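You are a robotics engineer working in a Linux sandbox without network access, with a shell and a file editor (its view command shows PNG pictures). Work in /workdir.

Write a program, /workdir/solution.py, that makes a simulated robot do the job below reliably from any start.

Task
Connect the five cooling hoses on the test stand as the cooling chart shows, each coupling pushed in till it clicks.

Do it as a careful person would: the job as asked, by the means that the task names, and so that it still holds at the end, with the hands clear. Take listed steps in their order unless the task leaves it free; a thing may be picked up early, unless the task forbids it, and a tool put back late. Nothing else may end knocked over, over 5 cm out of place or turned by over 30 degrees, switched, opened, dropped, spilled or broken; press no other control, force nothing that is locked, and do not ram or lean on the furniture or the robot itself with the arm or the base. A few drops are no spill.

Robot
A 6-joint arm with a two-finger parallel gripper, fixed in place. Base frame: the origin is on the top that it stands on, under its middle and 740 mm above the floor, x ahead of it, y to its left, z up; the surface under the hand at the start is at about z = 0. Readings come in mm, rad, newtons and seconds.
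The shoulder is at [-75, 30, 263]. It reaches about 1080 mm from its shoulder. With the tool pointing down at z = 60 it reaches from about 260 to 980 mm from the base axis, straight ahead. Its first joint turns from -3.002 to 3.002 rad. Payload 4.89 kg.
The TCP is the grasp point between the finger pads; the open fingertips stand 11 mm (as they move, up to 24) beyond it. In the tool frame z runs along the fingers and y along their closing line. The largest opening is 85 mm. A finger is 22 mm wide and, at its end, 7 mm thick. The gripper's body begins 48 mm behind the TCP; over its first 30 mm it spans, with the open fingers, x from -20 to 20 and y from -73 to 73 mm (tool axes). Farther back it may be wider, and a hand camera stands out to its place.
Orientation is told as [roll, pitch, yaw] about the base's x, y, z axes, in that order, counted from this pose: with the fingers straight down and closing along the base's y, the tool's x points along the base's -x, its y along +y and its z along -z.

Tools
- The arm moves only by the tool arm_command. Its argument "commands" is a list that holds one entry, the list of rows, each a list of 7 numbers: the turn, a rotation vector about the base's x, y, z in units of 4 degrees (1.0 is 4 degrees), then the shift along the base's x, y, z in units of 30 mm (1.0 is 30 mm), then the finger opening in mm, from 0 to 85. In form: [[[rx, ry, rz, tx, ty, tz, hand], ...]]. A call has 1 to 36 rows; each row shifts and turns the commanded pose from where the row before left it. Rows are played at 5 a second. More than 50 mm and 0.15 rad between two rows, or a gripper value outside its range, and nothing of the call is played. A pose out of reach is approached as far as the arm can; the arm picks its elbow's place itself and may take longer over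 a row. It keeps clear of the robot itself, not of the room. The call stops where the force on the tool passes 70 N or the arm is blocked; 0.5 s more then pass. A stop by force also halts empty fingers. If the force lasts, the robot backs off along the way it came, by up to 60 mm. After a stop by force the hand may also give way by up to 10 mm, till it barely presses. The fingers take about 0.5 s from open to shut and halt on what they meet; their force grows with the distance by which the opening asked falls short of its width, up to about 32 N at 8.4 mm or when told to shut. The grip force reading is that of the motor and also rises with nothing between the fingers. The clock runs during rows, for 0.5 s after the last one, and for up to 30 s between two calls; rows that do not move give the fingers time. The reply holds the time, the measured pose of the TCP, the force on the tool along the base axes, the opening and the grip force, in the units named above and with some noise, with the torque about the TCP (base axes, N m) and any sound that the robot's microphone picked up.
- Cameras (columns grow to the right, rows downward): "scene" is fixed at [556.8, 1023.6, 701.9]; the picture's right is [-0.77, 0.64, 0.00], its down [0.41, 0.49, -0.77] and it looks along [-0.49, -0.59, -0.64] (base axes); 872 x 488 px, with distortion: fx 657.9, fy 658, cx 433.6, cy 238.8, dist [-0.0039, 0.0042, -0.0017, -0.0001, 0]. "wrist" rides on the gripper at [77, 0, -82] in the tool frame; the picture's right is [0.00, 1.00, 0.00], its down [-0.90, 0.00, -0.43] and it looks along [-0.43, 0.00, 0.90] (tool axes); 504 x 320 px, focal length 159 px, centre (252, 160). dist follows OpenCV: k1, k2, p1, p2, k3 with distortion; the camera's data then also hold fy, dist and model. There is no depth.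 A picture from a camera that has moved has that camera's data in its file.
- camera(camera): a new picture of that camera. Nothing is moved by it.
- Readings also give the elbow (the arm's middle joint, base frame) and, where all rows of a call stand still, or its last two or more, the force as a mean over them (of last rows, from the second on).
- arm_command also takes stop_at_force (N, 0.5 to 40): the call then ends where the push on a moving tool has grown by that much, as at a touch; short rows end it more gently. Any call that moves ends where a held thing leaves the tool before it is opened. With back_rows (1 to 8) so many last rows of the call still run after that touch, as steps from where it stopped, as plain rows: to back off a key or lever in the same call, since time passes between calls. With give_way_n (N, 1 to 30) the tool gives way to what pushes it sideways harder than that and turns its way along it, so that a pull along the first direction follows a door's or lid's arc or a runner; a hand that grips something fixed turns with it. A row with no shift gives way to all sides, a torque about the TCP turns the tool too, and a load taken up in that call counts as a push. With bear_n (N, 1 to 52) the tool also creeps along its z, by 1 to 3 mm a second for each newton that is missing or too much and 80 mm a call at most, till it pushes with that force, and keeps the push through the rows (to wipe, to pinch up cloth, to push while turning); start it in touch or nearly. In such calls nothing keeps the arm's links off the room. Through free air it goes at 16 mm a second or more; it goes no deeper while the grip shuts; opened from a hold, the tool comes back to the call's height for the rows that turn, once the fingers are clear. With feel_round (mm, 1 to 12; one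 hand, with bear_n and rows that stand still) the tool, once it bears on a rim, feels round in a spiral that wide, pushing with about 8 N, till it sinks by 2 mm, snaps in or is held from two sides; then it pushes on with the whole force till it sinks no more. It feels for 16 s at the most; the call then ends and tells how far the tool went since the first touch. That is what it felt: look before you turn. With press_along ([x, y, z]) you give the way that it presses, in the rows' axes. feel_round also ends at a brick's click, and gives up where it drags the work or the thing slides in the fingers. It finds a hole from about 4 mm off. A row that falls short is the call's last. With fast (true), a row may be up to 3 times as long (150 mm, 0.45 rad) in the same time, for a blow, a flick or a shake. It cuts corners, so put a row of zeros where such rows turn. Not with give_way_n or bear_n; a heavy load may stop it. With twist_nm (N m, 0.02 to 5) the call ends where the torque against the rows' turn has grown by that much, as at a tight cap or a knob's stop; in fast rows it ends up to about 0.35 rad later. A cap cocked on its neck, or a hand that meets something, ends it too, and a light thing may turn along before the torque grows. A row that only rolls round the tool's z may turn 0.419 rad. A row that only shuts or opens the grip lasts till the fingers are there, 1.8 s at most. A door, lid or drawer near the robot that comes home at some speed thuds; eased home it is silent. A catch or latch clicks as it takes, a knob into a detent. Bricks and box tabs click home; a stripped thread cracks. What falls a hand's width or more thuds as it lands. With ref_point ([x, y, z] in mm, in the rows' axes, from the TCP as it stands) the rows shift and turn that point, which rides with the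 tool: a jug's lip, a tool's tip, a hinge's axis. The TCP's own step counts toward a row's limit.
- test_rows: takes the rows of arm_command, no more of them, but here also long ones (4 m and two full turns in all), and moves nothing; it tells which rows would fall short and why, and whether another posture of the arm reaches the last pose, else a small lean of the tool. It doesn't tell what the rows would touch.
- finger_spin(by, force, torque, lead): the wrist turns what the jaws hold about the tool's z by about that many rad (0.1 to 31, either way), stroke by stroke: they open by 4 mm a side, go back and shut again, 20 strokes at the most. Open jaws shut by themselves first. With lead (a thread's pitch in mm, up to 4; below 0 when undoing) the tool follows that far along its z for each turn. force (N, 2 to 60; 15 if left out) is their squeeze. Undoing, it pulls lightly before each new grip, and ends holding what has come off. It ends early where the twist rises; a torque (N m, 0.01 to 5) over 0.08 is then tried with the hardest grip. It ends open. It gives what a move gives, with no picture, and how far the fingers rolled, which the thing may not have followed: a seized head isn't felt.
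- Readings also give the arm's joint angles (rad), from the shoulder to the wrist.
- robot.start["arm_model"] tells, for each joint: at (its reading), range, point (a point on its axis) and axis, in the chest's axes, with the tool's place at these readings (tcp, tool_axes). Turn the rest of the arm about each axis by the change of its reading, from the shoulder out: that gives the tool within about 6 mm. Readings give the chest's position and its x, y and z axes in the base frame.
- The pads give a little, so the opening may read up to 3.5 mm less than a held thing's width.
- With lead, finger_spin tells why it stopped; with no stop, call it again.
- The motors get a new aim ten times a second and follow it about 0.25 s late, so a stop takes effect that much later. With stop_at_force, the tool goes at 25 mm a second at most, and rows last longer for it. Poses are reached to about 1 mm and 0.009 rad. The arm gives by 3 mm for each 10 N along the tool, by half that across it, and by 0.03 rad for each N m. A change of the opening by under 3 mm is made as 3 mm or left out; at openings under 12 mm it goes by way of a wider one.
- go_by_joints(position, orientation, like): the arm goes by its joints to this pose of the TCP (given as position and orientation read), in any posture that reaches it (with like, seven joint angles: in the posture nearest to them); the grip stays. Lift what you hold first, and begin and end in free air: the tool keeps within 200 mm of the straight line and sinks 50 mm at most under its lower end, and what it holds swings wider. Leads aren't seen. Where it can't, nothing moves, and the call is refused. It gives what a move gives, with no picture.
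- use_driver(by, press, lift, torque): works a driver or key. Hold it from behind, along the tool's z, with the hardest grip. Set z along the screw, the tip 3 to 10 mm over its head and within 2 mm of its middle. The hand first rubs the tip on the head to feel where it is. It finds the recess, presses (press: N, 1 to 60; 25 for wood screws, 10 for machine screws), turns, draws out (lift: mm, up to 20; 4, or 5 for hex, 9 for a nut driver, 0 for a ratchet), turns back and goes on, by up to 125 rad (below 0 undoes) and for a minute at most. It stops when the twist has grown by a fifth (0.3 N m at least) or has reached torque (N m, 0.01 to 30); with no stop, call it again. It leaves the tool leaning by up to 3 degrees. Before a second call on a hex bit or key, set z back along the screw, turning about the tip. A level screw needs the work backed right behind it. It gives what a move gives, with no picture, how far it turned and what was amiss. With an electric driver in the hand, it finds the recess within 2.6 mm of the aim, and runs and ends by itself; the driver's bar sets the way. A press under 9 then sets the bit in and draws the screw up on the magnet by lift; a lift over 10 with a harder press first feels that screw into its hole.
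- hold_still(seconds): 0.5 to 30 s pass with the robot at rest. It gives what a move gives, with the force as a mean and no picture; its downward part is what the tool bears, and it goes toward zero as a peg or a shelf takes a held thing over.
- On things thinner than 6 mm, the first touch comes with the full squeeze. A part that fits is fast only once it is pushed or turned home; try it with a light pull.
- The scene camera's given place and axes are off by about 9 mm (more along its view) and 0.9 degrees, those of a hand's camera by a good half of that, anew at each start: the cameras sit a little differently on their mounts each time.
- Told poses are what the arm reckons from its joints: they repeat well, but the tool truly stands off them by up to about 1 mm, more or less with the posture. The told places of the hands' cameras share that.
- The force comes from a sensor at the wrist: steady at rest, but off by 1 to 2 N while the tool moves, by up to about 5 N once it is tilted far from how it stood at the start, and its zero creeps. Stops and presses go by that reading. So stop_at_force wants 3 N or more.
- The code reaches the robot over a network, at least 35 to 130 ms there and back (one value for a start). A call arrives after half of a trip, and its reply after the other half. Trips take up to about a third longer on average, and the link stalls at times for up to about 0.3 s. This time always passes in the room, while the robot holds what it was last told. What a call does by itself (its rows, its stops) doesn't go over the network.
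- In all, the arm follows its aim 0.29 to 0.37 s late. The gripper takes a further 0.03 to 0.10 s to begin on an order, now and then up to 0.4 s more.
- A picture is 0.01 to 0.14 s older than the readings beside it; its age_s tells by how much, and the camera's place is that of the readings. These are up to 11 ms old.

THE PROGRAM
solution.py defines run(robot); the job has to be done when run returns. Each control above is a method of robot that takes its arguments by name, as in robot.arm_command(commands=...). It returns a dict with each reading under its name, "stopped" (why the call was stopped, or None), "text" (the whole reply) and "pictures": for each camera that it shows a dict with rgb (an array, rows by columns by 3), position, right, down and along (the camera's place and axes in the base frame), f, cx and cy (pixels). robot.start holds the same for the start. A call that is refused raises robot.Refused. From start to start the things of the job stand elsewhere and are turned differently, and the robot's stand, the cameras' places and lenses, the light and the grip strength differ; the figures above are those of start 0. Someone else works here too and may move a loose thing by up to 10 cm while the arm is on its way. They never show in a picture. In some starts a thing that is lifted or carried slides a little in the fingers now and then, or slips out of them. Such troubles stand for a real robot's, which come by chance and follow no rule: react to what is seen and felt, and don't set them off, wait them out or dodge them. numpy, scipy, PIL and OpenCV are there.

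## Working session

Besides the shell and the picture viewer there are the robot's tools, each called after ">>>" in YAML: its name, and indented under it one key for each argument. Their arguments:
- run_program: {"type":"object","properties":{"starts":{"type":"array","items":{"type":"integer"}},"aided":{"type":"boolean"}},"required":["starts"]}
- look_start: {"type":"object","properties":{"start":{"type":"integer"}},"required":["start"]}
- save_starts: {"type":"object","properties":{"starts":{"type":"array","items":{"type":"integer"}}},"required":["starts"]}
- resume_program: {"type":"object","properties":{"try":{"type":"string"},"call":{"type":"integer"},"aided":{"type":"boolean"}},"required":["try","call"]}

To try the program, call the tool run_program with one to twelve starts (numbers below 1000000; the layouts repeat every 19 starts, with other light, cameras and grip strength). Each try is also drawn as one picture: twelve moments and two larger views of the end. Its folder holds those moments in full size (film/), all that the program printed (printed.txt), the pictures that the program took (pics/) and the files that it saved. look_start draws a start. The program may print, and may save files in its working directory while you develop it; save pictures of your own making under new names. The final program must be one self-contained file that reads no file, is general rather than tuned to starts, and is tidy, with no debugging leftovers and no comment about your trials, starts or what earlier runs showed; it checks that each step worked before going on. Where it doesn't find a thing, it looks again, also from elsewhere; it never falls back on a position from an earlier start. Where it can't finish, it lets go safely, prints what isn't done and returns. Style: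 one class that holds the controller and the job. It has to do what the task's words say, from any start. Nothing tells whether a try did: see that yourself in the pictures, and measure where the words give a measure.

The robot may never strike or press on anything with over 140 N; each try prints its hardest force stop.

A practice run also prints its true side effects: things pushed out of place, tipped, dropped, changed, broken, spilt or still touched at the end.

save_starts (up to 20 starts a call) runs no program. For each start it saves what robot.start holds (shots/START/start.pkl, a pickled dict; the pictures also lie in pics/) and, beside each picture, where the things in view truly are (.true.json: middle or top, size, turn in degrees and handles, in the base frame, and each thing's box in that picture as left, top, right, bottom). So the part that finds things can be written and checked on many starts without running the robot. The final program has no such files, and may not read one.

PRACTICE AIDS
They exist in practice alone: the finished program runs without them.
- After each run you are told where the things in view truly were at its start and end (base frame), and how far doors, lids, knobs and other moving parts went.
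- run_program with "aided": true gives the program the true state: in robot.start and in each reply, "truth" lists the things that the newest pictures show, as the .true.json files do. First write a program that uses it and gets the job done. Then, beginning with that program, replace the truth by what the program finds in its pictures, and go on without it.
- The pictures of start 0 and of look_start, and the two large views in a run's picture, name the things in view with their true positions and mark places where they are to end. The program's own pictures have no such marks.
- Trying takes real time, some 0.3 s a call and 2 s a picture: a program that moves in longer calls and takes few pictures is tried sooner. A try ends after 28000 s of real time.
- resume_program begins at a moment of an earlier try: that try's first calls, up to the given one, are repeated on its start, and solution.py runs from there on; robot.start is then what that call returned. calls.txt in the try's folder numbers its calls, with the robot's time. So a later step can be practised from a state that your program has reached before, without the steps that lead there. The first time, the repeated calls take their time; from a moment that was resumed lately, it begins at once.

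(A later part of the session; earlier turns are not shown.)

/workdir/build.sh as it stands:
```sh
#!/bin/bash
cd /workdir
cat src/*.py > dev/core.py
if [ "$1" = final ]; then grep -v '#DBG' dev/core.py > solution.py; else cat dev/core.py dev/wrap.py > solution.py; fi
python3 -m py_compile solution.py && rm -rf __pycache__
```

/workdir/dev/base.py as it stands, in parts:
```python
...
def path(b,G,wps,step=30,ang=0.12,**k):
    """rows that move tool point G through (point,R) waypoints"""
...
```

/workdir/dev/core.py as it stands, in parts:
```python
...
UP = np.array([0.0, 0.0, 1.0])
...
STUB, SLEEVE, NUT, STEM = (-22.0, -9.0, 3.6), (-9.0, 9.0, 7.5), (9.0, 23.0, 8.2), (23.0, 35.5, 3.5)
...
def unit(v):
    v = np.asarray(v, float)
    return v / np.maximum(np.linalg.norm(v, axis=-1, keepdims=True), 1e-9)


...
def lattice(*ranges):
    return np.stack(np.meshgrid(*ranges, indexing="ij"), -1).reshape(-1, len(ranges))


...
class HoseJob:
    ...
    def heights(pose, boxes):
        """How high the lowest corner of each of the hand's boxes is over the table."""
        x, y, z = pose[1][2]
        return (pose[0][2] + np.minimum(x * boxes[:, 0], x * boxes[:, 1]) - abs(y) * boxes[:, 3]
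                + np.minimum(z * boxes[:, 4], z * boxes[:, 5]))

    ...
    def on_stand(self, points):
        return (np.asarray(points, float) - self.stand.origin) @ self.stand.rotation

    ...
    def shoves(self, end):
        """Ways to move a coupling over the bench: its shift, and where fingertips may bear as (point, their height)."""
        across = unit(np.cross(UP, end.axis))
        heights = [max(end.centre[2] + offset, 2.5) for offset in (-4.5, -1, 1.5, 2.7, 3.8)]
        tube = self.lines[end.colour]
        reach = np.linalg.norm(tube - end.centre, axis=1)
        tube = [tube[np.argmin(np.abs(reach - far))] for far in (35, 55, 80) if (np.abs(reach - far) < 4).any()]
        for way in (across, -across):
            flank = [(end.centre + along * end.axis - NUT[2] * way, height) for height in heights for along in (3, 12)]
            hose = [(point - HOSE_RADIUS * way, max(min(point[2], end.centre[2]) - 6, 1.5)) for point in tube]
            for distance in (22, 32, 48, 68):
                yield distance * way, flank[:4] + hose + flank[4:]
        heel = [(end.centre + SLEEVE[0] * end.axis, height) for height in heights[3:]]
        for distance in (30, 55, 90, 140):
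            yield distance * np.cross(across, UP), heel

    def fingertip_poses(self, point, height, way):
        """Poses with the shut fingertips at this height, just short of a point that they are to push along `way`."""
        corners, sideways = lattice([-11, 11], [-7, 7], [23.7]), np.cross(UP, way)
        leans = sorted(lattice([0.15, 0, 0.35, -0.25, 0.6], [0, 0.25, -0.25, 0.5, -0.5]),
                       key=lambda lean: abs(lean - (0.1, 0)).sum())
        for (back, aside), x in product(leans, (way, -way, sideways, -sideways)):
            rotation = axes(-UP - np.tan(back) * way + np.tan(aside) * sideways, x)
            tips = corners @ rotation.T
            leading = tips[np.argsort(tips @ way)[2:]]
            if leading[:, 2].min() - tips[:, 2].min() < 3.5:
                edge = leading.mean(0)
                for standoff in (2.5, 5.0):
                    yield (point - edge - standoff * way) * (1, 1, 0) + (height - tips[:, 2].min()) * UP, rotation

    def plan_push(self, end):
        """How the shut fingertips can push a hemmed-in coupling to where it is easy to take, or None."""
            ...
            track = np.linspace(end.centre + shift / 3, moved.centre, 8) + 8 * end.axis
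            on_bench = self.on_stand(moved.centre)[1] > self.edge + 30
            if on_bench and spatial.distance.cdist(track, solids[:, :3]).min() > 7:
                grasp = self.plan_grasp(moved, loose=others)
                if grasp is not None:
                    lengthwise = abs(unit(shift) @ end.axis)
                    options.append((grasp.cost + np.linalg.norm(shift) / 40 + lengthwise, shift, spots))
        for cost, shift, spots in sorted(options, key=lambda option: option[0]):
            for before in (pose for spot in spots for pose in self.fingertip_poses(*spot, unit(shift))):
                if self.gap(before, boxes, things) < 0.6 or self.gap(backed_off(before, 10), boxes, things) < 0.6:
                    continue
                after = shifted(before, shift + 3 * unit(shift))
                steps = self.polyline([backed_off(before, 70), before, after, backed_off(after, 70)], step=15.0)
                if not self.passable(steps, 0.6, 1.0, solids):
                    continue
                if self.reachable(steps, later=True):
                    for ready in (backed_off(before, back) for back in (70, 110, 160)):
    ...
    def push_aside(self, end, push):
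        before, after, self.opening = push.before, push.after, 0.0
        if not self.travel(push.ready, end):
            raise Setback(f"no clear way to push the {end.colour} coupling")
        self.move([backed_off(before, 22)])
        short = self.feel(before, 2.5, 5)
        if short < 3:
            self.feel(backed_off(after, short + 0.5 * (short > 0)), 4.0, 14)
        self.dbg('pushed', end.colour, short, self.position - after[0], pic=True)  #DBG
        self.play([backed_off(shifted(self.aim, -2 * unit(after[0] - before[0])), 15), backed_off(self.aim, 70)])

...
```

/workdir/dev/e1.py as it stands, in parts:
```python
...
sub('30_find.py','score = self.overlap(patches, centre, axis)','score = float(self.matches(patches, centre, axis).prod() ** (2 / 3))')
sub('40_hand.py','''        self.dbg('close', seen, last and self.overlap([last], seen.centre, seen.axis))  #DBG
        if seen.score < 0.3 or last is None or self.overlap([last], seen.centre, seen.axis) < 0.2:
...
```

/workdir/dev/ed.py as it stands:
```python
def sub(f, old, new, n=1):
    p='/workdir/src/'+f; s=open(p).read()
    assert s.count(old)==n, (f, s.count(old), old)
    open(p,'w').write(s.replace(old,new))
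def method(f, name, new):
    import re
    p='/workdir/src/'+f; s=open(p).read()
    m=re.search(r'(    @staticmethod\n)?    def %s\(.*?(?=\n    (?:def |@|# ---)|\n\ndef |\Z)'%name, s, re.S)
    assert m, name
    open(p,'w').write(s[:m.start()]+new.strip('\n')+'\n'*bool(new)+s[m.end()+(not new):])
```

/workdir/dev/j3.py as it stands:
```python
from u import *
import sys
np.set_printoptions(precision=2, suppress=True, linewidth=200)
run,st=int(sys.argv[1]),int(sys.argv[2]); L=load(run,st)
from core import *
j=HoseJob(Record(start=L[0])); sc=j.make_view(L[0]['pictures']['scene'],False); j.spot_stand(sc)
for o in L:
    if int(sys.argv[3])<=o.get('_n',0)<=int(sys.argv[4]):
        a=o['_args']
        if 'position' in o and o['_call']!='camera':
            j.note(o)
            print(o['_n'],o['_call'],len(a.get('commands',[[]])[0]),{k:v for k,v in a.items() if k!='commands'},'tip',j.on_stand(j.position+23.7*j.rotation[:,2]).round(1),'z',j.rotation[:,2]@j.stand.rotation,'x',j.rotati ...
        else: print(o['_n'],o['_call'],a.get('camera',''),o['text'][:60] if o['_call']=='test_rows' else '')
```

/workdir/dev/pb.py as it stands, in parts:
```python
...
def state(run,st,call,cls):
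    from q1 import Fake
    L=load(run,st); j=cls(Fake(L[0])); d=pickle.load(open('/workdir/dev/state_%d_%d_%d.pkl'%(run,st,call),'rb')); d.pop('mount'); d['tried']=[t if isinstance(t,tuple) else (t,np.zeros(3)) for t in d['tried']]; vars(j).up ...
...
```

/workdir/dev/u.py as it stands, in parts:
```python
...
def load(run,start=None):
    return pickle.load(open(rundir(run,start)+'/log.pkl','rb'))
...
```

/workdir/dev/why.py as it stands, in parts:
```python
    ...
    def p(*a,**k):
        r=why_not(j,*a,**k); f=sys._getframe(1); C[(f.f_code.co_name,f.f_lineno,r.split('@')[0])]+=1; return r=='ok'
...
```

```bash
cd /workdir; cat runs/018_start208/printed.txt; ls runs/018_start208 runs/018_start208/film; head -5 runs/018_start208/calls.txt; grep -n -i 'limit\|blocked\|stopped' runs/018_start208/calls.txt | head -20
```

```text
All five hoses are connected.
runs/018_start208:
calls.txt
film
film.png
pics
printed.txt
solution.py

runs/018_start208/film:
00_0s.png
01_34s.png
02_80s.png
03_112s.png
04_156s.png
05_243s.png
06_342s.png
07_476s.png
08_669s.png
09_836s.png
10_987s.png
11_1134s.png
1 0.1 s camera
2 3.6 s test_rows
3 8.9 s arm_command
4 9.0 s camera
5 12.1 s test_rows
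```

View /workdir/runs/018_start208/film.png

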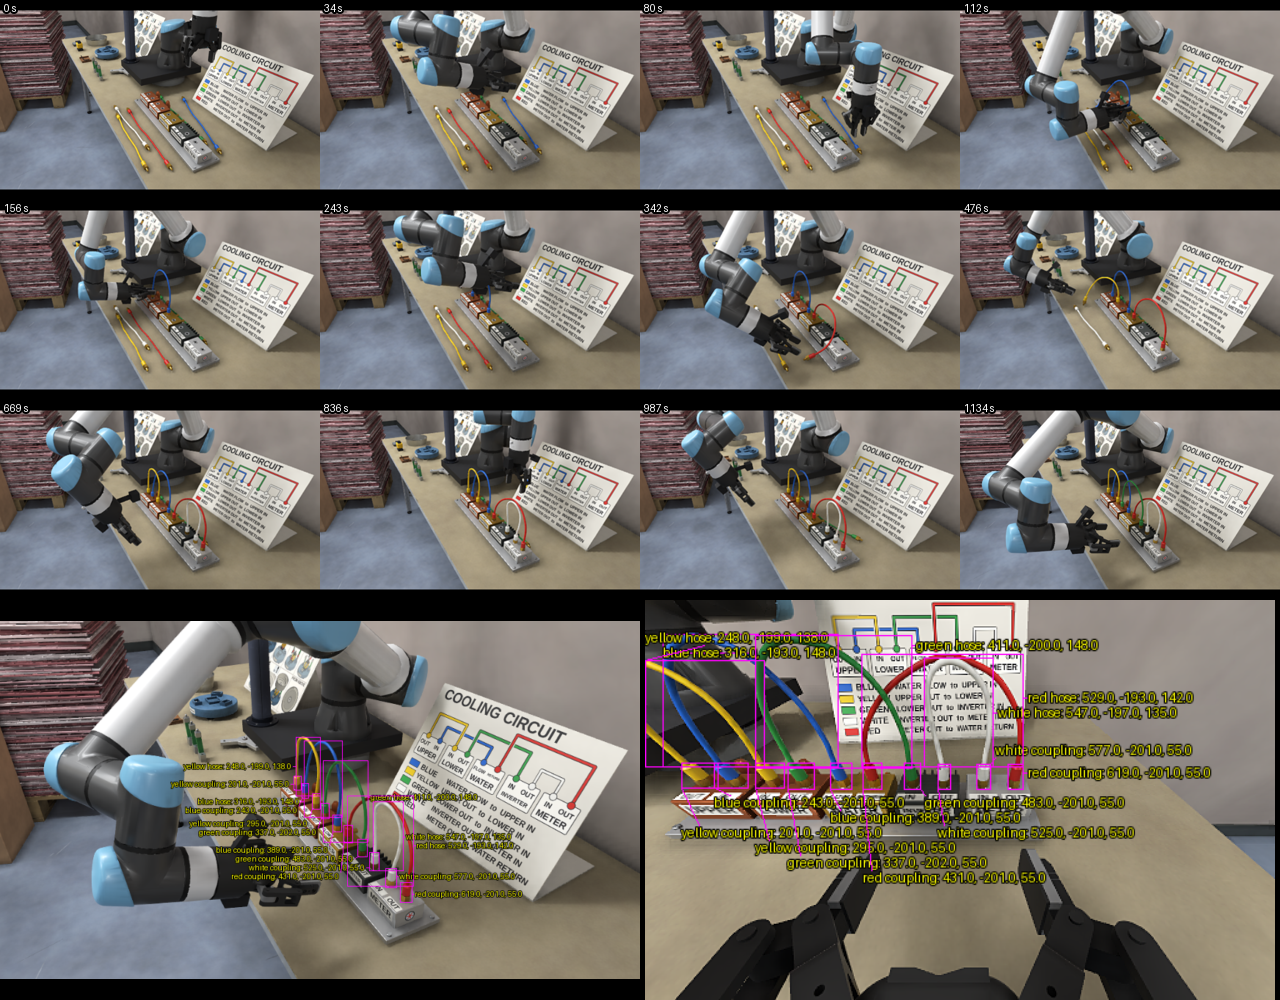

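```bash
cd /workdir && ./build.sh && cp solution.py dev/sol_019.py && awk '{print $2, $4}' runs/018_start208/calls.txt | awk 'NR>1{d=$1-p; if(d>9) print NR, $1, d, $2} {p=$1}' | head -40
```

```text
50 69.6 14 test_rows
144 197.9 9.7 test_rows
146 228.9 30.1 test_rows
178 274.1 10.8 test_rows
272 405.5 9.1 test_rows
371 567.9 30.1 test_rows
466 715.8 30.1 test_rows
498 780.4 30 test_rows
530 835.8 21.2 test_rows
562 889.7 18.3 test_rows
604 964.8 19.4 test_rows
```

>>> run_program:
  starts: [208,227,246]
  aided: true

```text
start 208: the program ran to its end; ended at 1057 s after 700 calls; force stops 0; side effects: none; picture: runs/019_start208/film.png
truly, at the start (base frame, mm): blue hose middle [436.0, -82.0, 4.0]; blue coupling middle [258.0, -42.0, 7.0], turned 173.0 degrees; blue coupling middle [614.0, -122.0, 7.0], turned 173.0 degrees; yellow hose middle [409.0, -380.0, 4.0]; yellow coupling middle [252.0, -372.0, 7.0], turned -150.0 degrees; yellow coupling middle [567.0, -388.0, 7.0], turned -150.0 degrees; green hose middle [369.0, -136.0, 4.0]; green coupling middle [187.0, -132.0, 7.0], turned -174.0 degrees; green coupling middle [552.0, -141.0, 7.0], turned -170.0 degrees; white hose middle [334.0, -351.0, 4.0]; white coupling middle [187.0, -358.0, 7.0], turned -86.0 degrees; white coupling middle [482.0, -343.0, 7.0], turned -84.0 degrees; red hose middle [416.0, -316.0, 4.0]; red coupling middle [233.0, -314.0, 7.0], turned -173.0 degrees; red coupling middle [598.0, -317.0, 7.0], turned -177.0 degrees; cooling chart middle [476.0, 110.0, 133.0], turned 5.0 degrees
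truly, at the end (base frame, mm): blue hose middle [316.0, -193.0, 149.0]; blue coupling middle [243.0, -201.0, 56.0], turned 82.0 degrees; blue coupling middle [389.0, -201.0, 55.0], turned -82.0 degrees; yellow hose middle [248.0, -198.0, 138.0]; yellow coupling middle [201.0, -201.0, 55.0], turned 138.0 degrees; yellow coupling middle [295.0, -201.0, 55.0], turned -82.0 degrees; green hose middle [409.0, -198.0, 149.0]; green coupling middle [337.0, -200.0, 55.0], turned 17.0 degrees; green coupling middle [483.0, -201.0, 55.0], turned -21.0 degrees; white hose middle [547.0, -197.0, 135.0]; white coupling middle [525.0, -201.0, 55.0], turned 141.0 degrees; white coupling middle [577.0, -201.0, 55.0], turned -81.0 degrees; red hose middle [529.0, -192.0, 142.0]; red coupling middle [431.0, -201.0, 55.0], turned 82.0 degrees; red coupling middle [619.0, -201.0, 55.0], turned -77.0 degrees
All five hoses are connected.

start 227: the program ran to its end; ended at 1196 s after 772 calls; force stops 1, the hardest at 70 N; side effects: none; picture: runs/019_start227/film.png
truly, at the start (base frame, mm): blue hose middle [436.0, -82.0, 4.0]; blue coupling middle [258.0, -42.0, 7.0], turned 173.0 degrees; blue coupling middle [614.0, -122.0, 7.0], turned 173.0 degrees; yellow hose middle [409.0, -380.0, 4.0]; yellow coupling middle [252.0, -372.0, 7.0], turned -150.0 degrees; yellow coupling middle [567.0, -388.0, 7.0], turned -150.0 degrees; green hose middle [369.0, -136.0, 4.0]; green coupling middle [187.0, -132.0, 7.0], turned -174.0 degrees; green coupling middle [552.0, -141.0, 7.0], turned -170.0 degrees; white hose middle [334.0, -351.0, 4.0]; white coupling middle [187.0, -358.0, 7.0], turned -86.0 degrees; white coupling middle [482.0, -343.0,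 7.0], turned -84.0 degrees; red hose middle [416.0, -316.0, 4.0]; red coupling middle [233.0, -314.0, 7.0], turned -173.0 degrees; red coupling middle [598.0, -317.0, 7.0], turned -177.0 degrees; cooling chart middle [476.0, 110.0, 133.0], turned 5.0 degrees
truly, at the end (base frame, mm): blue hose middle [316.0, -192.0, 148.0]; blue coupling middle [243.0, -201.0, 55.0], turned 81.0 degrees; blue coupling middle [389.0, -201.0, 55.0], turned -81.0 degrees; yellow hose middle [248.0, -197.0, 139.0]; yellow coupling middle [201.0, -201.0, 55.0], turned 137.0 degrees; yellow coupling middle [295.0, -201.0, 55.0], turned -81.0 degrees; green hose middle [412.0, -197.0, 148.0]; green coupling middle [337.0, -201.0, 55.0], turned 75.0 degrees; green coupling middle [483.0, -201.0, 55.0], turned -82.0 degrees; white hose middle [546.0, -197.0, 134.0]; white coupling middle [525.0, -201.0, 55.0], turned 149.0 degrees; white coupling middle [577.0, -201.0, 55.0], turned -82.0 degrees; red hose middle [526.0, -192.0, 142.0]; red coupling middle [431.0, -201.0, 55.0], turned 72.0 degrees; red coupling middle [619.0, -201.0, 55.0], turned -80.0 degrees
All five hoses are connected.

start 246: the program ran to its end; ended at 981 s after 674 calls; force stops 1, the hardest at 70 N; side effects: none; picture: runs/019_start246/film.png
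truly, at the start (base frame, mm): blue hose middle [436.0, -82.0, 4.0]; blue coupling middle [258.0, -42.0, 7.0], turned 173.0 degrees; blue coupling middle [614.0, -123.0, 7.0], turned 173.0 degrees; yellow hose middle [409.0, -380.0, 4.0]; yellow coupling middle [252.0, -372.0, 7.0], turned -150.0 degrees; yellow coupling middle [567.0, -388.0, 7.0], turned -150.0 degrees; green hose middle [369.0, -136.0, 4.0]; green coupling middle [552.0, -141.0, 7.0], turned -170.0 degrees; white hose middle [334.0, -351.0, 4.0]; white coupling middle [187.0, -358.0, 7.0], turned -86.0 degrees; white coupling middle [481.0, -343.0, 7.0], turned -84.0 degrees; red hose middle [415.0, -316.0, 4.0]; red coupling middle [233.0, -314.0, 7.0], turned -173.0 degrees; red coupling middle [598.0, -317.0, 7.0], turned -177.0 degrees; cooling chart middle [476.0, 109.0, 133.0], turned 5.0 degrees
truly, at the end (base frame, mm): blue hose middle [316.0, -194.0, 148.0]; blue coupling middle [243.0, -202.0, 55.0], turned 77.0 degrees; blue coupling middle [389.0, -201.0, 55.0], turned -86.0 degrees; yellow hose middle [248.0, -199.0, 138.0]; yellow coupling middle [201.0, -201.0, 55.0], turned 139.0 degrees; yellow coupling middle [295.0, -201.0, 55.0], turned -81.0 degrees; green hose middle [405.0, -201.0, 148.0]; green coupling middle [337.0, -200.0, 55.0], turned -46.0 degrees; green coupling middle [483.0, -201.0, 55.0], turned 34.0 degrees; white hose middle [547.0, -198.0, 135.0]; white coupling middle [525.0, -201.0, 55.0], turned 146.0 degrees; white coupling middle [577.0, -201.0, 55.0], turned -87.0 degrees; red hose middle [527.0, -193.0, 142.0]; red coupling middle [431.0, -201.0, 55.0], turned 75.0 degrees; red coupling middle [619.0, -201.0, 55.0], turned -82.0 degrees
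All five hoses are connected.
```

```bash
cd /workdir && for s in 227 246 208; do echo == $s; grep -v 'clock\| in \|hover\|rim\|taken' runs/019_start$s/dbg.txt | cut -c1-250 | awk '/ends|pushed|!!|SETB/' | grep -v "ends [a-z][0-9.]*@[-0-9,]* [-0-9.]* (" ; done
```

```text
== 227
[51|55] ends g0.70@-1,68,7 g0.70@337,59,7 r0.67@46,-114,7 w0.66@267,-143,7 r0.63@383,-116,7 w0.63@0,-157,7 y0.59@352,-186,7 b0.56@70,155,7 y0.55@63,-172,7 b0.54@400,80,7 -9.63 ('blue', ([400.,  81.,   7.]), 'grasp') 
[180|230] ends g0.73@336,59,7 g0.69@0,68,7 r0.67@383,-116,7 w0.67@267,-143,7 r0.65@45,-114,7 w0.65@0,-158,7 y0.59@352,-186,7 y0.57@64,-172,7 -1.59 ('green', ([337.,  60.,   7.]), 'push') 
[186|281] pushed green 0.0 [-131.06    2.55    1.47] 
[213|307] ends g0.69@340,59,7 g0.68@2,67,7 w0.67@267,-143,7 r0.67@383,-116,7 r0.63@45,-114,7 w0.62@0,-157,7 y0.59@352,-186,7 y0.54@63,-172,7 0.91 ('red', ([ 383., -117.,    7.]), 'grasp') 
[309|439] ends g0.70@340,59,7 g0.68@2,67,7 w0.65@267,-143,7 w0.63@0,-157,7 y0.61@352,-186,7 y0.55@63,-172,7 0.91 ('yellow', ([ 353., -187.,    7.]), 'grasp') 
[410|572] ends g0.71@340,59,7 g0.66@1,67,7 w0.65@267,-143,7 w0.64@-1,-157,7 4.91 ('white', ([ 267., -144.,    7.]), 'grasp') 
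[507|734] ends g0.69@340,59,7 g0.68@1,67,7 5.91 ('green', ([340.,  59.,   7.]), 'push') 
[513|772] pushed green 0.0 [-126.54   -1.19    1.67] 
[540|800] ends g0.70@4,67,7 g0.66@343,59,7 13.41 ('green', ([343.,  59.,   7.]), 'push') 
[546|838] pushed green 0.0 [-125.88   -0.79    1.77] 
[573|866] ends g0.71@10,67,7 g0.67@349,59,7 20.91 ('green', ([350.,  59.,   7.]), 'push') 
[579|904] pushed green 0.0 [-130.97   -1.01    1.37] 
[606|932] ends g0.70@17,67,7 g0.67@356,59,7 14.92 ('green', ([356.,  59.,   7.]), 'push') 
[612|961] pushed green 0.0 [ 0.69 -0.64  1.56] 
[649|1001] ends g0.72@18,67,7 g0.71@355,86,7 21.96 ('green', ([355.,  87.,   7.]), 'push') 
[655|1038] pushed green 0.0 [ 0.49 -0.27  0.12] 
[691|1076] ends g0.73@17,67,7 g0.68@350,108,7 -11.09 ('green', ([351., 108.,   7.]), 'grasp') 
== 246
[54|55] ends g0.73@337,59,7 g0.71@0,68,7 w0.68@267,-143,7 r0.68@383,-116,7 w0.65@0,-157,7 r0.63@45,-114,7 b0.63@400,81,7 y0.62@352,-187,7 y0.56@64,-172,7 b0.56@70,155,7 -9.63 ('blue', ([401.,  81.,   7.]), 'grasp') 
[155|192] ends g0.71@337,59,7 r0.70@383,-116,7 w0.68@267,-143,7 g0.68@0,68,7 w0.65@0,-157,7 r0.65@45,-114,7 y0.63@352,-187,7 y0.58@64,-172,7 -1.59 ('green', ([337.,  59.,   7.]), 'push') 
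[161|242] pushed green 0.0 [-138.58    1.41    0.87] 
[188|267] ends g0.75@338,59,7 r0.69@383,-117,7 g0.68@0,68,7 w0.67@267,-144,7 r0.66@45,-114,7 w0.65@0,-157,7 y0.64@352,-187,7 y0.57@64,-172,7 0.91 ('red', ([ 384., -117.,    7.]), 'grasp') 
[284|397] ends g0.70@339,59,7 g0.68@0,67,7 w0.68@267,-143,7 y0.63@352,-187,7 w0.63@-1,-157,7 y0.57@64,-172,7 0.91 ('yellow', ([ 353., -187.,    7.]), 'grasp') 
[385|528] ends g0.71@339,59,7 g0.69@0,67,7 w0.68@267,-143,7 w0.64@0,-157,7 4.91 ('white', ([ 267., -144.,    7.]), 'grasp') 
[487|685] ends g0.71@338,59,7 g0.66@0,68,7 5.91 ('green', ([339.,  60.,   7.]), 'push') 
[493|723] pushed green 0.0 [-133.13    1.16   -0.33] 
[520|749] ends g0.69@7,67,7 g0.69@347,59,7 9.92 ('green', ([347.,  59.,   7.]), 'push') 
[526|777] pushed green 0.0 [  0.13 -14.91   4.34] 
[553|804] ends g0.75@347,66,7 g0.73@8,75,7 17.17 ('green', ([348.,  67.,   7.]), 'push') 
[559|830] pushed green 0.0 [-0.79 -2.56  4.03] 
[586|858] ends g0.74@346,86,7 g0.73@10,78,7 -10.88 ('green', ([347.,  87.,   7.]), 'grasp') 
== 208
[51|53] ends g0.70@337,59,7 g0.68@-1,68,7 w0.62@0,-157,7 w0.61@267,-143,7 y0.58@352,-186,7 r0.58@383,-116,7 r0.56@45,-113,7 b0.56@69,155,7 b0.55@400,81,7 y0.54@64,-172,7 -9.84 ('blue', ([400.,  82.,   7.]), 'grasp') 
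[150|186] ends g0.71@337,59,7 g0.65@-1,68,7 r0.65@45,-114,7 r0.64@383,-116,7 w0.64@267,-143,7 w0.62@0,-157,7 y0.59@352,-186,7 y0.54@63,-172,7 -1.59 ('green', ([337.,  60.,   7.]), 'push') 
[156|236] pushed green 0.0 [-117.59    1.12    1.57] 
[183|261] ends g0.72@343,59,7 g0.70@4,68,7 r0.65@45,-114,7 r0.64@383,-116,7 w0.64@267,-143,7 w0.62@0,-157,7 y0.59@352,-186,7 y0.53@63,-172,7 0.91 ('red', ([  46., -115.,    7.]), 'grasp') 
[279|393] ends g0.68@4,67,7 g0.68@343,59,7 w0.63@267,-143,7 w0.62@0,-157,7 y0.59@352,-186,7 y0.54@63,-172,7 0.91 ('yellow', ([ 353., -187.,    7.]), 'grasp') 
[380|522] ends g0.70@4,67,7 g0.69@343,59,7 w0.62@267,-143,7 w0.60@0,-157,7 4.91 ('white', ([ 267., -144.,    7.]), 'grasp') 
[478|680] ends g0.71@343,59,7 g0.68@4,68,7 5.91 ('green', ([343.,  60.,   7.]), 'push') 
[484|718] pushed green 0.0 [-125.39    1.67    1.27] 
[511|745] ends g0.69@7,67,7 g0.68@346,59,7 13.41 ('green', ([347.,  60.,   7.]), 'push') 
[517|783] pushed green 0.0 [-112.19    1.52    1.67] 
[544|810] ends g0.71@18,67,7 g0.67@356,59,7 12.42 ('green', ([357.,  60.,   7.]), 'push') 
[550|838] pushed green 0.0 [  0.34 -12.89   3.36] 
[578|866] ends g0.71@19,67,7 g0.70@357,73,7 9.67 ('green', ([358.,  73.,   7.]), 'push') 
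[584|902] pushed green 0.0 [-0.27 -0.58 -0.17] 
[620|940] ends g0.70@19,73,7 g0.68@355,92,7 -11.09 ('green', ([356.,  93.,   7.]), 'grasp') 
```

```bash
cd /workdir && export PYTHONPATH=dev:$PYTHONPATH && grep -n '!!' runs/019_start2*/dbg.txt | cut -c1-250; cat > /tmp/a.py <<'E'
from u import *
for st in (227,246):
    L=load(19,st)
    for o in L:
        if o.get('stopped') and ('as much as was asked' not in o['stopped'] or max(map(abs,o['force']))>25): print(st,o['_n'],o['stopped'],o['force'])
        elif 'force' in o and np.linalg.norm(o['force'])>32 and o['_call']=='arm_command': print(st,o['_n'],'F',o['force'],o['stopped'])
E
python3 /tmp/a.py; python3 dev/j3.py 19 227 181 187;  python3 dev/j3.py 19 246 156 162; python3 dev/j3.py 19 246 521 527
```

```text
runs/019_start227/dbg.txt:66:[578] !! stopped in row 5: the force on the tool passed its limit at 70 N (the readings are from after the stop); the commanded pose is now the measured one
runs/019_start246/dbg.txt:17:[160] !! stopped in row 3: the force on the tool passed its limit at 70 N (the readings are from after the stop); the commanded pose is now the measured one
227 578 stopped in row 5: the force on the tool passed its limit at 70 N (the readings are from after the stop); the commanded pose is now the measured one [-1.6, 0.6, 3.9]
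246 123 F [6.8, -5.7, 32.4] None
246 160 stopped in row 3: the force on the tool passed its limit at 70 N (the readings are from after the stop); the commanded pose is now the measured one [-0.4, 1.0, -0.3]
181 test_rows  every row is in reach
182 arm_command 6 {} tip [319.5  71.1  80. ] z [-0.14 -0.25 -0.96] x [-0.04  0.97 -0.25] F [-0.2 -0.3  3.1] w 0.0 None
183 arm_command 1 {} tip [312.3  58.6  34.9] z [-0.14 -0.25 -0.96] x [-0.04  0.97 -0.24] F [ 0.  -0.8  2.8] w 0.0 None
184 arm_command 9 {'stop_at_force': 5} tip [309.2  53.4  14.2] z [-0.14 -0.25 -0.96] x [-0.04  0.97 -0.24] F [ 0.  -1.   3.2] w 0.0 None
185 arm_command 36 {'stop_at_force': 14} tip [321.3  54.4  15.1] z [-0.14 -0.25 -0.96] x [-0.04  0.97 -0.24] F [0.4 0.5 6.5] w 0.0 stopped in row 5: the force on the tool changed by as much as was aske
186 camera scene 
187 arm_command 3 {} tip [331.2  70.5  81.3] z [-0.14 -0.25 -0.96] x [-0.04  0.97 -0.24] F [ 0.6 -0.5  3.1] w 0.0 None
156 test_rows  every row is in reach
157 arm_command 6 {} tip [339.2  74.7  80.9] z [-0.15 -0.24 -0.96] x [-0.02  0.97 -0.24] F [-1.1  1.1 -0.7] w 0.0 None
158 arm_command 2 {} tip [330.7  62.4  34.7] z [-0.15 -0.24 -0.96] x [-0.02  0.97 -0.24] F [-0.6  1.3 -0.2] w 0.0 None
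159 arm_command 9 {'stop_at_force': 5} tip [327.9  56.9  14. ] z [-0.15 -0.24 -0.96] x [-0.02  0.97 -0.24] F [-0.3  1.4 -0.5] w 0.0 None
160 arm_command 36 {'stop_at_force': 14} tip [332.3  57.1  14.5] z [-0.15 -0.24 -0.96] x [-0.02  0.97 -0.24] F [-0.4  1.  -0.3] w 0.0 stopped in row 3: the force on the tool passed its limit at 70 N (the 
161 camera scene 
162 arm_command 3 {} tip [342.6  74.3  81. ] z [-0.15 -0.24 -0.96] x [-0.02  0.97 -0.24] F [-0.9  1.5 -0.5] w 0.0 None
521 test_rows  every row is in reach
522 arm_command 7 {} tip [384.8  75.3  74.2] z [-0.22 -0.54 -0.81] x [-0.12  0.84 -0.53] F [-1.1  2.6 -0.1] w 0.0 None
523 arm_command 2 {} tip [373.8  48.8  35.3] z [-0.22 -0.55 -0.81] x [-0.12  0.84 -0.54] F [-0.7  2.4 -0.4] w 0.0 None
524 arm_command 9 {'stop_at_force': 5} tip [369.5  37.3  17.6] z [-0.21 -0.55 -0.81] x [-0.12  0.83 -0.54] F [-0.9  3.1 -0.1] w 0.0 None
525 arm_command 9 {'stop_at_force': 14} tip [369.8  56.5  22. ] z [-0.22 -0.56 -0.8 ] x [-0.12  0.83 -0.54] F [-1.5  3.3  0.6] w 0.0 stopped in row 8: the force on the tool changed by as much as was aske
526 camera scene 
527 arm_command 3 {} tip [384.7  96.   78.6] z [-0.22 -0.56 -0.8 ] x [-0.12  0.83 -0.54] F [-0.5  2.5 -0.4] w 0.0 None
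```

```bash
cd /workdir && export PYTHONPATH=dev:$PYTHONPATH && cat > /tmp/a.py <<'E'
from u import *
import re,gc
np.set_printoptions(precision=1, suppress=True, linewidth=200)
for d in sorted(glob.glob('runs/01[2-79]_start*')):
    if not os.path.exists(d+'/dbg.txt'): continue
    lines=open(d+'/dbg.txt').read().splitlines()
    if not any(' pushed ' in l for l in lines): continue
    st=int(d.split('start')[1]); L=pickle.load(open(d+'/log.pkl','rb'))
    fam=st%19 in(0,6); Rz=Rot.from_euler('z',225 if fam else 0,degrees=True).as_matrix()
    out=[]
    for k,o in enumerate(L):
        if o.get('_args',{}).get('stop_at_force')==14:
            rows=np.array(o['_args']['commands'][0]); want=rows[:,3:6].sum(0)*30@Rz
            got=(np.array(o['position'])-L[k-1]['position'])@Rz
            out.append('%s(%d,%d)%d%%%s'%('L' if abs(want[0])>abs(want[1]) else 's',want[0],want[1],100*got@want/(want@want),'!!' if o['stopped'] and 'limit' in o['stopped'] else ''))
    print(d[5:],st%19,' '.join(out)); del L; gc.collect()
E
python3 /tmp/a.py
```

```text
012_start23 4 s(0,24)97%
013_start38 0 s(-25,-44)93% L(-30,13)101% s(1,-24)101% L(-32,6)99% L(-92,-11)100% s(-4,24)98% s(3,34)62% s(-6,-24)99% s(-1,-24)54% L(32,7)99% s(1,24)98% L(-32,7)99% s(-5,-24)100% s(2,24)102% s(11,-49)97% s(-11,-21)59% L(23,8)100% L(21,12)96% L(20,14)101% L(17,17)99% s(-14,-20)98% L(19,15)98% s(-14,-20)99% L(19,15)98% s(-14,-20)100% L(19,15)100% s(-14,-20)97% L(-18,-16)99% L(21,12)100% s(-17,-18)101% L(21,13)97% s(-16,-18)99% L(20,14)98%
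013_start42 4 s(0,24)99%
013_start54 16 L(-30,-16)98% s(4,-24)25% L(57,-5)98%
013_start56 18 L(142,0)100%
014_start57 0 s(-25,-44)96% L(-92,-7)51%
014_start63 6 s(-1,34)98% s(2,-34)30%
014_start76 0 s(-25,-44)99% L(-92,-5)100%
014_start82 6 s(2,-24)106%
016_start127 13 s(-44,-55)100% L(-24,-24)99%
016_start61 4 s(0,24)100%
017_start101 6 s(-5,24)99% s(-1,34)84% s(4,-34)58%
017_start114 0 s(-17,-30)99% s(13,-49)101% s(-3,34)100%
017_start120 6 s(-6,24)100% s(-1,24)84% s(4,-34)101%
017_start73 16 L(-65,27)99% s(4,-24)24%
017_start75 18 L(142,-2)13% L(142,0)11% L(142,-1)12% s(0,34)73%
017_start95 0 s(-2,34)100% s(-11,-22)97%
019_start208 18 L(142,-1)17% L(142,-1)12% L(142,-1)21% s(0,34)64% s(-2,24)99%
019_start227 18 L(142,-2)8% L(142,2)11% L(142,0)11% L(142,1)8%!! s(0,34)96% s(-6,24)100%
019_start246 18 L(142,-1)3%!! L(142,-1)6% s(0,34)55% s(0,24)92%
```

```bash
cd /workdir && export PYTHONPATH=dev:$PYTHONPATH && grep -h "push')" runs/014_start76/dbg.txt runs/014_start57/dbg.txt runs/017_start73/dbg.txt runs/013_start56/dbg.txt | sed 's/ends.*\(([^(]*(\[\)/\1/' | cut -c1-120; (python3 dev/pb.py 19 227 179 & python3 dev/pb.py 19 246 154; wait); cat > /tmp/a.py <<'E'
from pb import *
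from core import *
j,L=state(19,227,179,HoseJob)
j.dbg=lambda *a,**k:None
j.reachable=lambda *a,**k:True
for e in j.ends:
    if e.colour=='green':
        t=time.time(); p=j.plan_push(e); print(j.on_stand(e.centre), p and p.cost, time.time()-t)
        if p: print(j.on_stand(p.before[0]+lattice([-11,0,11],[-7,7],[23.7])@p.before[1].T), j.on_stand(p.after[0])-j.on_stand(p.before[0]))
E
python3 /tmp/a.py
```

```text
[56|53] ('green', ([135., 162.,   7.]), 'push') 
[570|712] ('blue', ([30., 77.,  7.]), 'push') 
[58|53] ('green', ([135., 161.,   7.]), 'push') 
[194|273] ('blue', ([22., 75.,  8.]), 'push') 
[94|118] ('green', ([ 285., -110.,   24.]), 'push') 
[169|231] ('blue', ([143., 139.,   7.]), 'push') 
[155|193] ('green', ([337.,  60.,   9.]), 'push') 
saved
saved
[336.97  59.69   7.2 ] 5.40589894029074 41.47956371307373
[[311.87  49.4   17.32]
 [325.71  49.19  15.22]
 [311.63  60.07  14.65]
 [325.47  59.86  12.56]
 [311.38  70.74  11.99]
 [325.23  70.53   9.9 ]] [142.98  -2.15   0.  ]
[-0.41 68.15  7.2 ] None 1.7686803340911865
```

```bash
cd /workdir && export PYTHONPATH=dev:$PYTHONPATH && cat > /tmp/e.py <<'E'
from ed import *
sub('40_hand.py','''        heel = [(end.centre + SLEEVE[0] * end.axis, height) for height in heights[3:]]
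''','''        heel = [(end.centre + SLEEVE[0] * end.axis + aside * across, height, True)
                for aside in (0, 4, -4) for height in heights[3:]]
''')
sub('40_hand.py','''    def fingertip_poses(self, point, height, way):
        """Poses with the shut fingertips at this height, just short of a point that they are to push along `way`."""
        corners, sideways = lattice([-11, 11], [-7, 7], [23.7]), np.cross(UP, way)
        leans = sorted(lattice([0.15, 0, 0.35, -0.25, 0.6], [0, 0.25, -0.25, 0.5, -0.5]),
''','''    def fingertip_poses(self, way, point, height, level=False):
        """Poses with the shut fingertips at this height, just short of a point that they are to push along `way`.

        With `level`, the edge that pushes is kept level, as it has to be to catch a sleeve above its hose.
        """
        corners, sideways = lattice([-11, 11], [-7, 7], [23.7]), np.cross(UP, way)
        leans = sorted(lattice([0.15, 0, 0.35, -0.25, 0.6], [0] if level else [0, 0.25, -0.25, 0.5, -0.5]),
''')
sub('40_hand.py','self.fingertip_poses(*spot, unit(shift))','self.fingertip_poses(unit(shift), *spot)')
sub('40_hand.py','short + 0.5 * (short > 0)), 4.0, 14)','short + 0.5 * (short > 0)), 2.0, 14)')
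E
python3 /tmp/e.py && ./build.sh && (python3 dev/pb.py 14 76 569 & python3 dev/pb.py 14 57 193; wait; python3 dev/pb.py 17 73 93 168); cat > /tmp/a.py <<'E'
from pb import *
from core import *
import sol_019
for key,col in (((19,227,179),'green'),((19,246,154),'green'),((14,76,569),'blue'),((14,57,193),'blue'),((17,73,93),'green'),((17,73,168),'blue')):
  for cls in (HoseJob,):
    j,L=state(*key,cls)
    j.dbg=lambda *a,**k:None
    j.reachable=lambda *a,**k:True
    for e in j.ends:
      if e.colour==col:
        t=time.time(); p=j.plan_push(e); print(key,j.on_stand(e.centre), p and p.cost, round(time.time()-t))
        if p: print('   ',j.on_stand(p.before[0]+lattice([-11,11],[-7,7],[23.7])@p.before[1].T)[:,2], j.on_stand(p.before[0]+23.7*p.before[1][:,2]), j.on_stand(p.after[0])-j.on_stand(p.before[0]))
E
python3 /tmp/a.py
```

```text
saved
Setback: the fingers met something 3 mm before the green coupling
Setback: the fingers met something 4 mm before the green coupling
Setback: no clear way to the green coupling
saved
saved
(19, 227, 179) [336.97  59.69   7.2 ] 5.40589894029074 39
    [11. 11. 11. 11.] [315.97  60.    11.  ] [142.98  -2.15   0.  ]
(19, 227, 179) [-0.41 68.15  7.2 ] None 1
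(19, 246, 154) [337.45  59.3    7.2 ] 5.40589894029074 44
    [11. 11. 11. 11.] [316.45  59.52  11.  ] [142.99  -1.55   0.  ]
(19, 246, 154) [-0.87 68.27  7.2 ] None 2
(14, 76, 569) [29.55 76.6   7.19] 4.160681493975178 29
    [9.89 9.89 9.89 9.89] [50.51 77.9   9.89] [-92.82  -5.78   0.  ]
(14, 76, 569) [357.34 155.83   7.55] 2.045064066073315 5
    [13.1   9.64 10.01  6.55] [354.33 177.36   9.82] [  6.41 -24.16   0.  ]
(14, 57, 193) [349.42 152.22   7.2 ] 2.0329102794507214 6
    [12.75  9.29  9.67  6.2 ] [344.24 173.33   9.48] [  8.82 -23.39   0.  ]
(14, 57, 193) [21.92 74.61  7.59] 4.161853950905915 23
    [10.29 10.29 10.29 10.29] [42.84 76.38 10.29] [-92.67  -7.87   0.  ]
(17, 73, 93) [ 285.49 -110.45   23.68] 2.6318617471783154 22
    [17.68 17.68 17.68 17.68] [310.8  -92.33  17.68] [-65.64  27.07   0.  ]
(17, 73, 168) [478.15 136.39   7.2 ] None 8
(17, 73, 168) [142.59 139.38   7.2 ] 1.4558989402907405 4
    [ 6.2  12.91 16.14 22.85] [124.06 159.01  14.52] [  4.48 -24.6    0.  ]
```

```bash
cd /workdir && cp solution.py dev/sol_020.py
```

```text
(no output)
```

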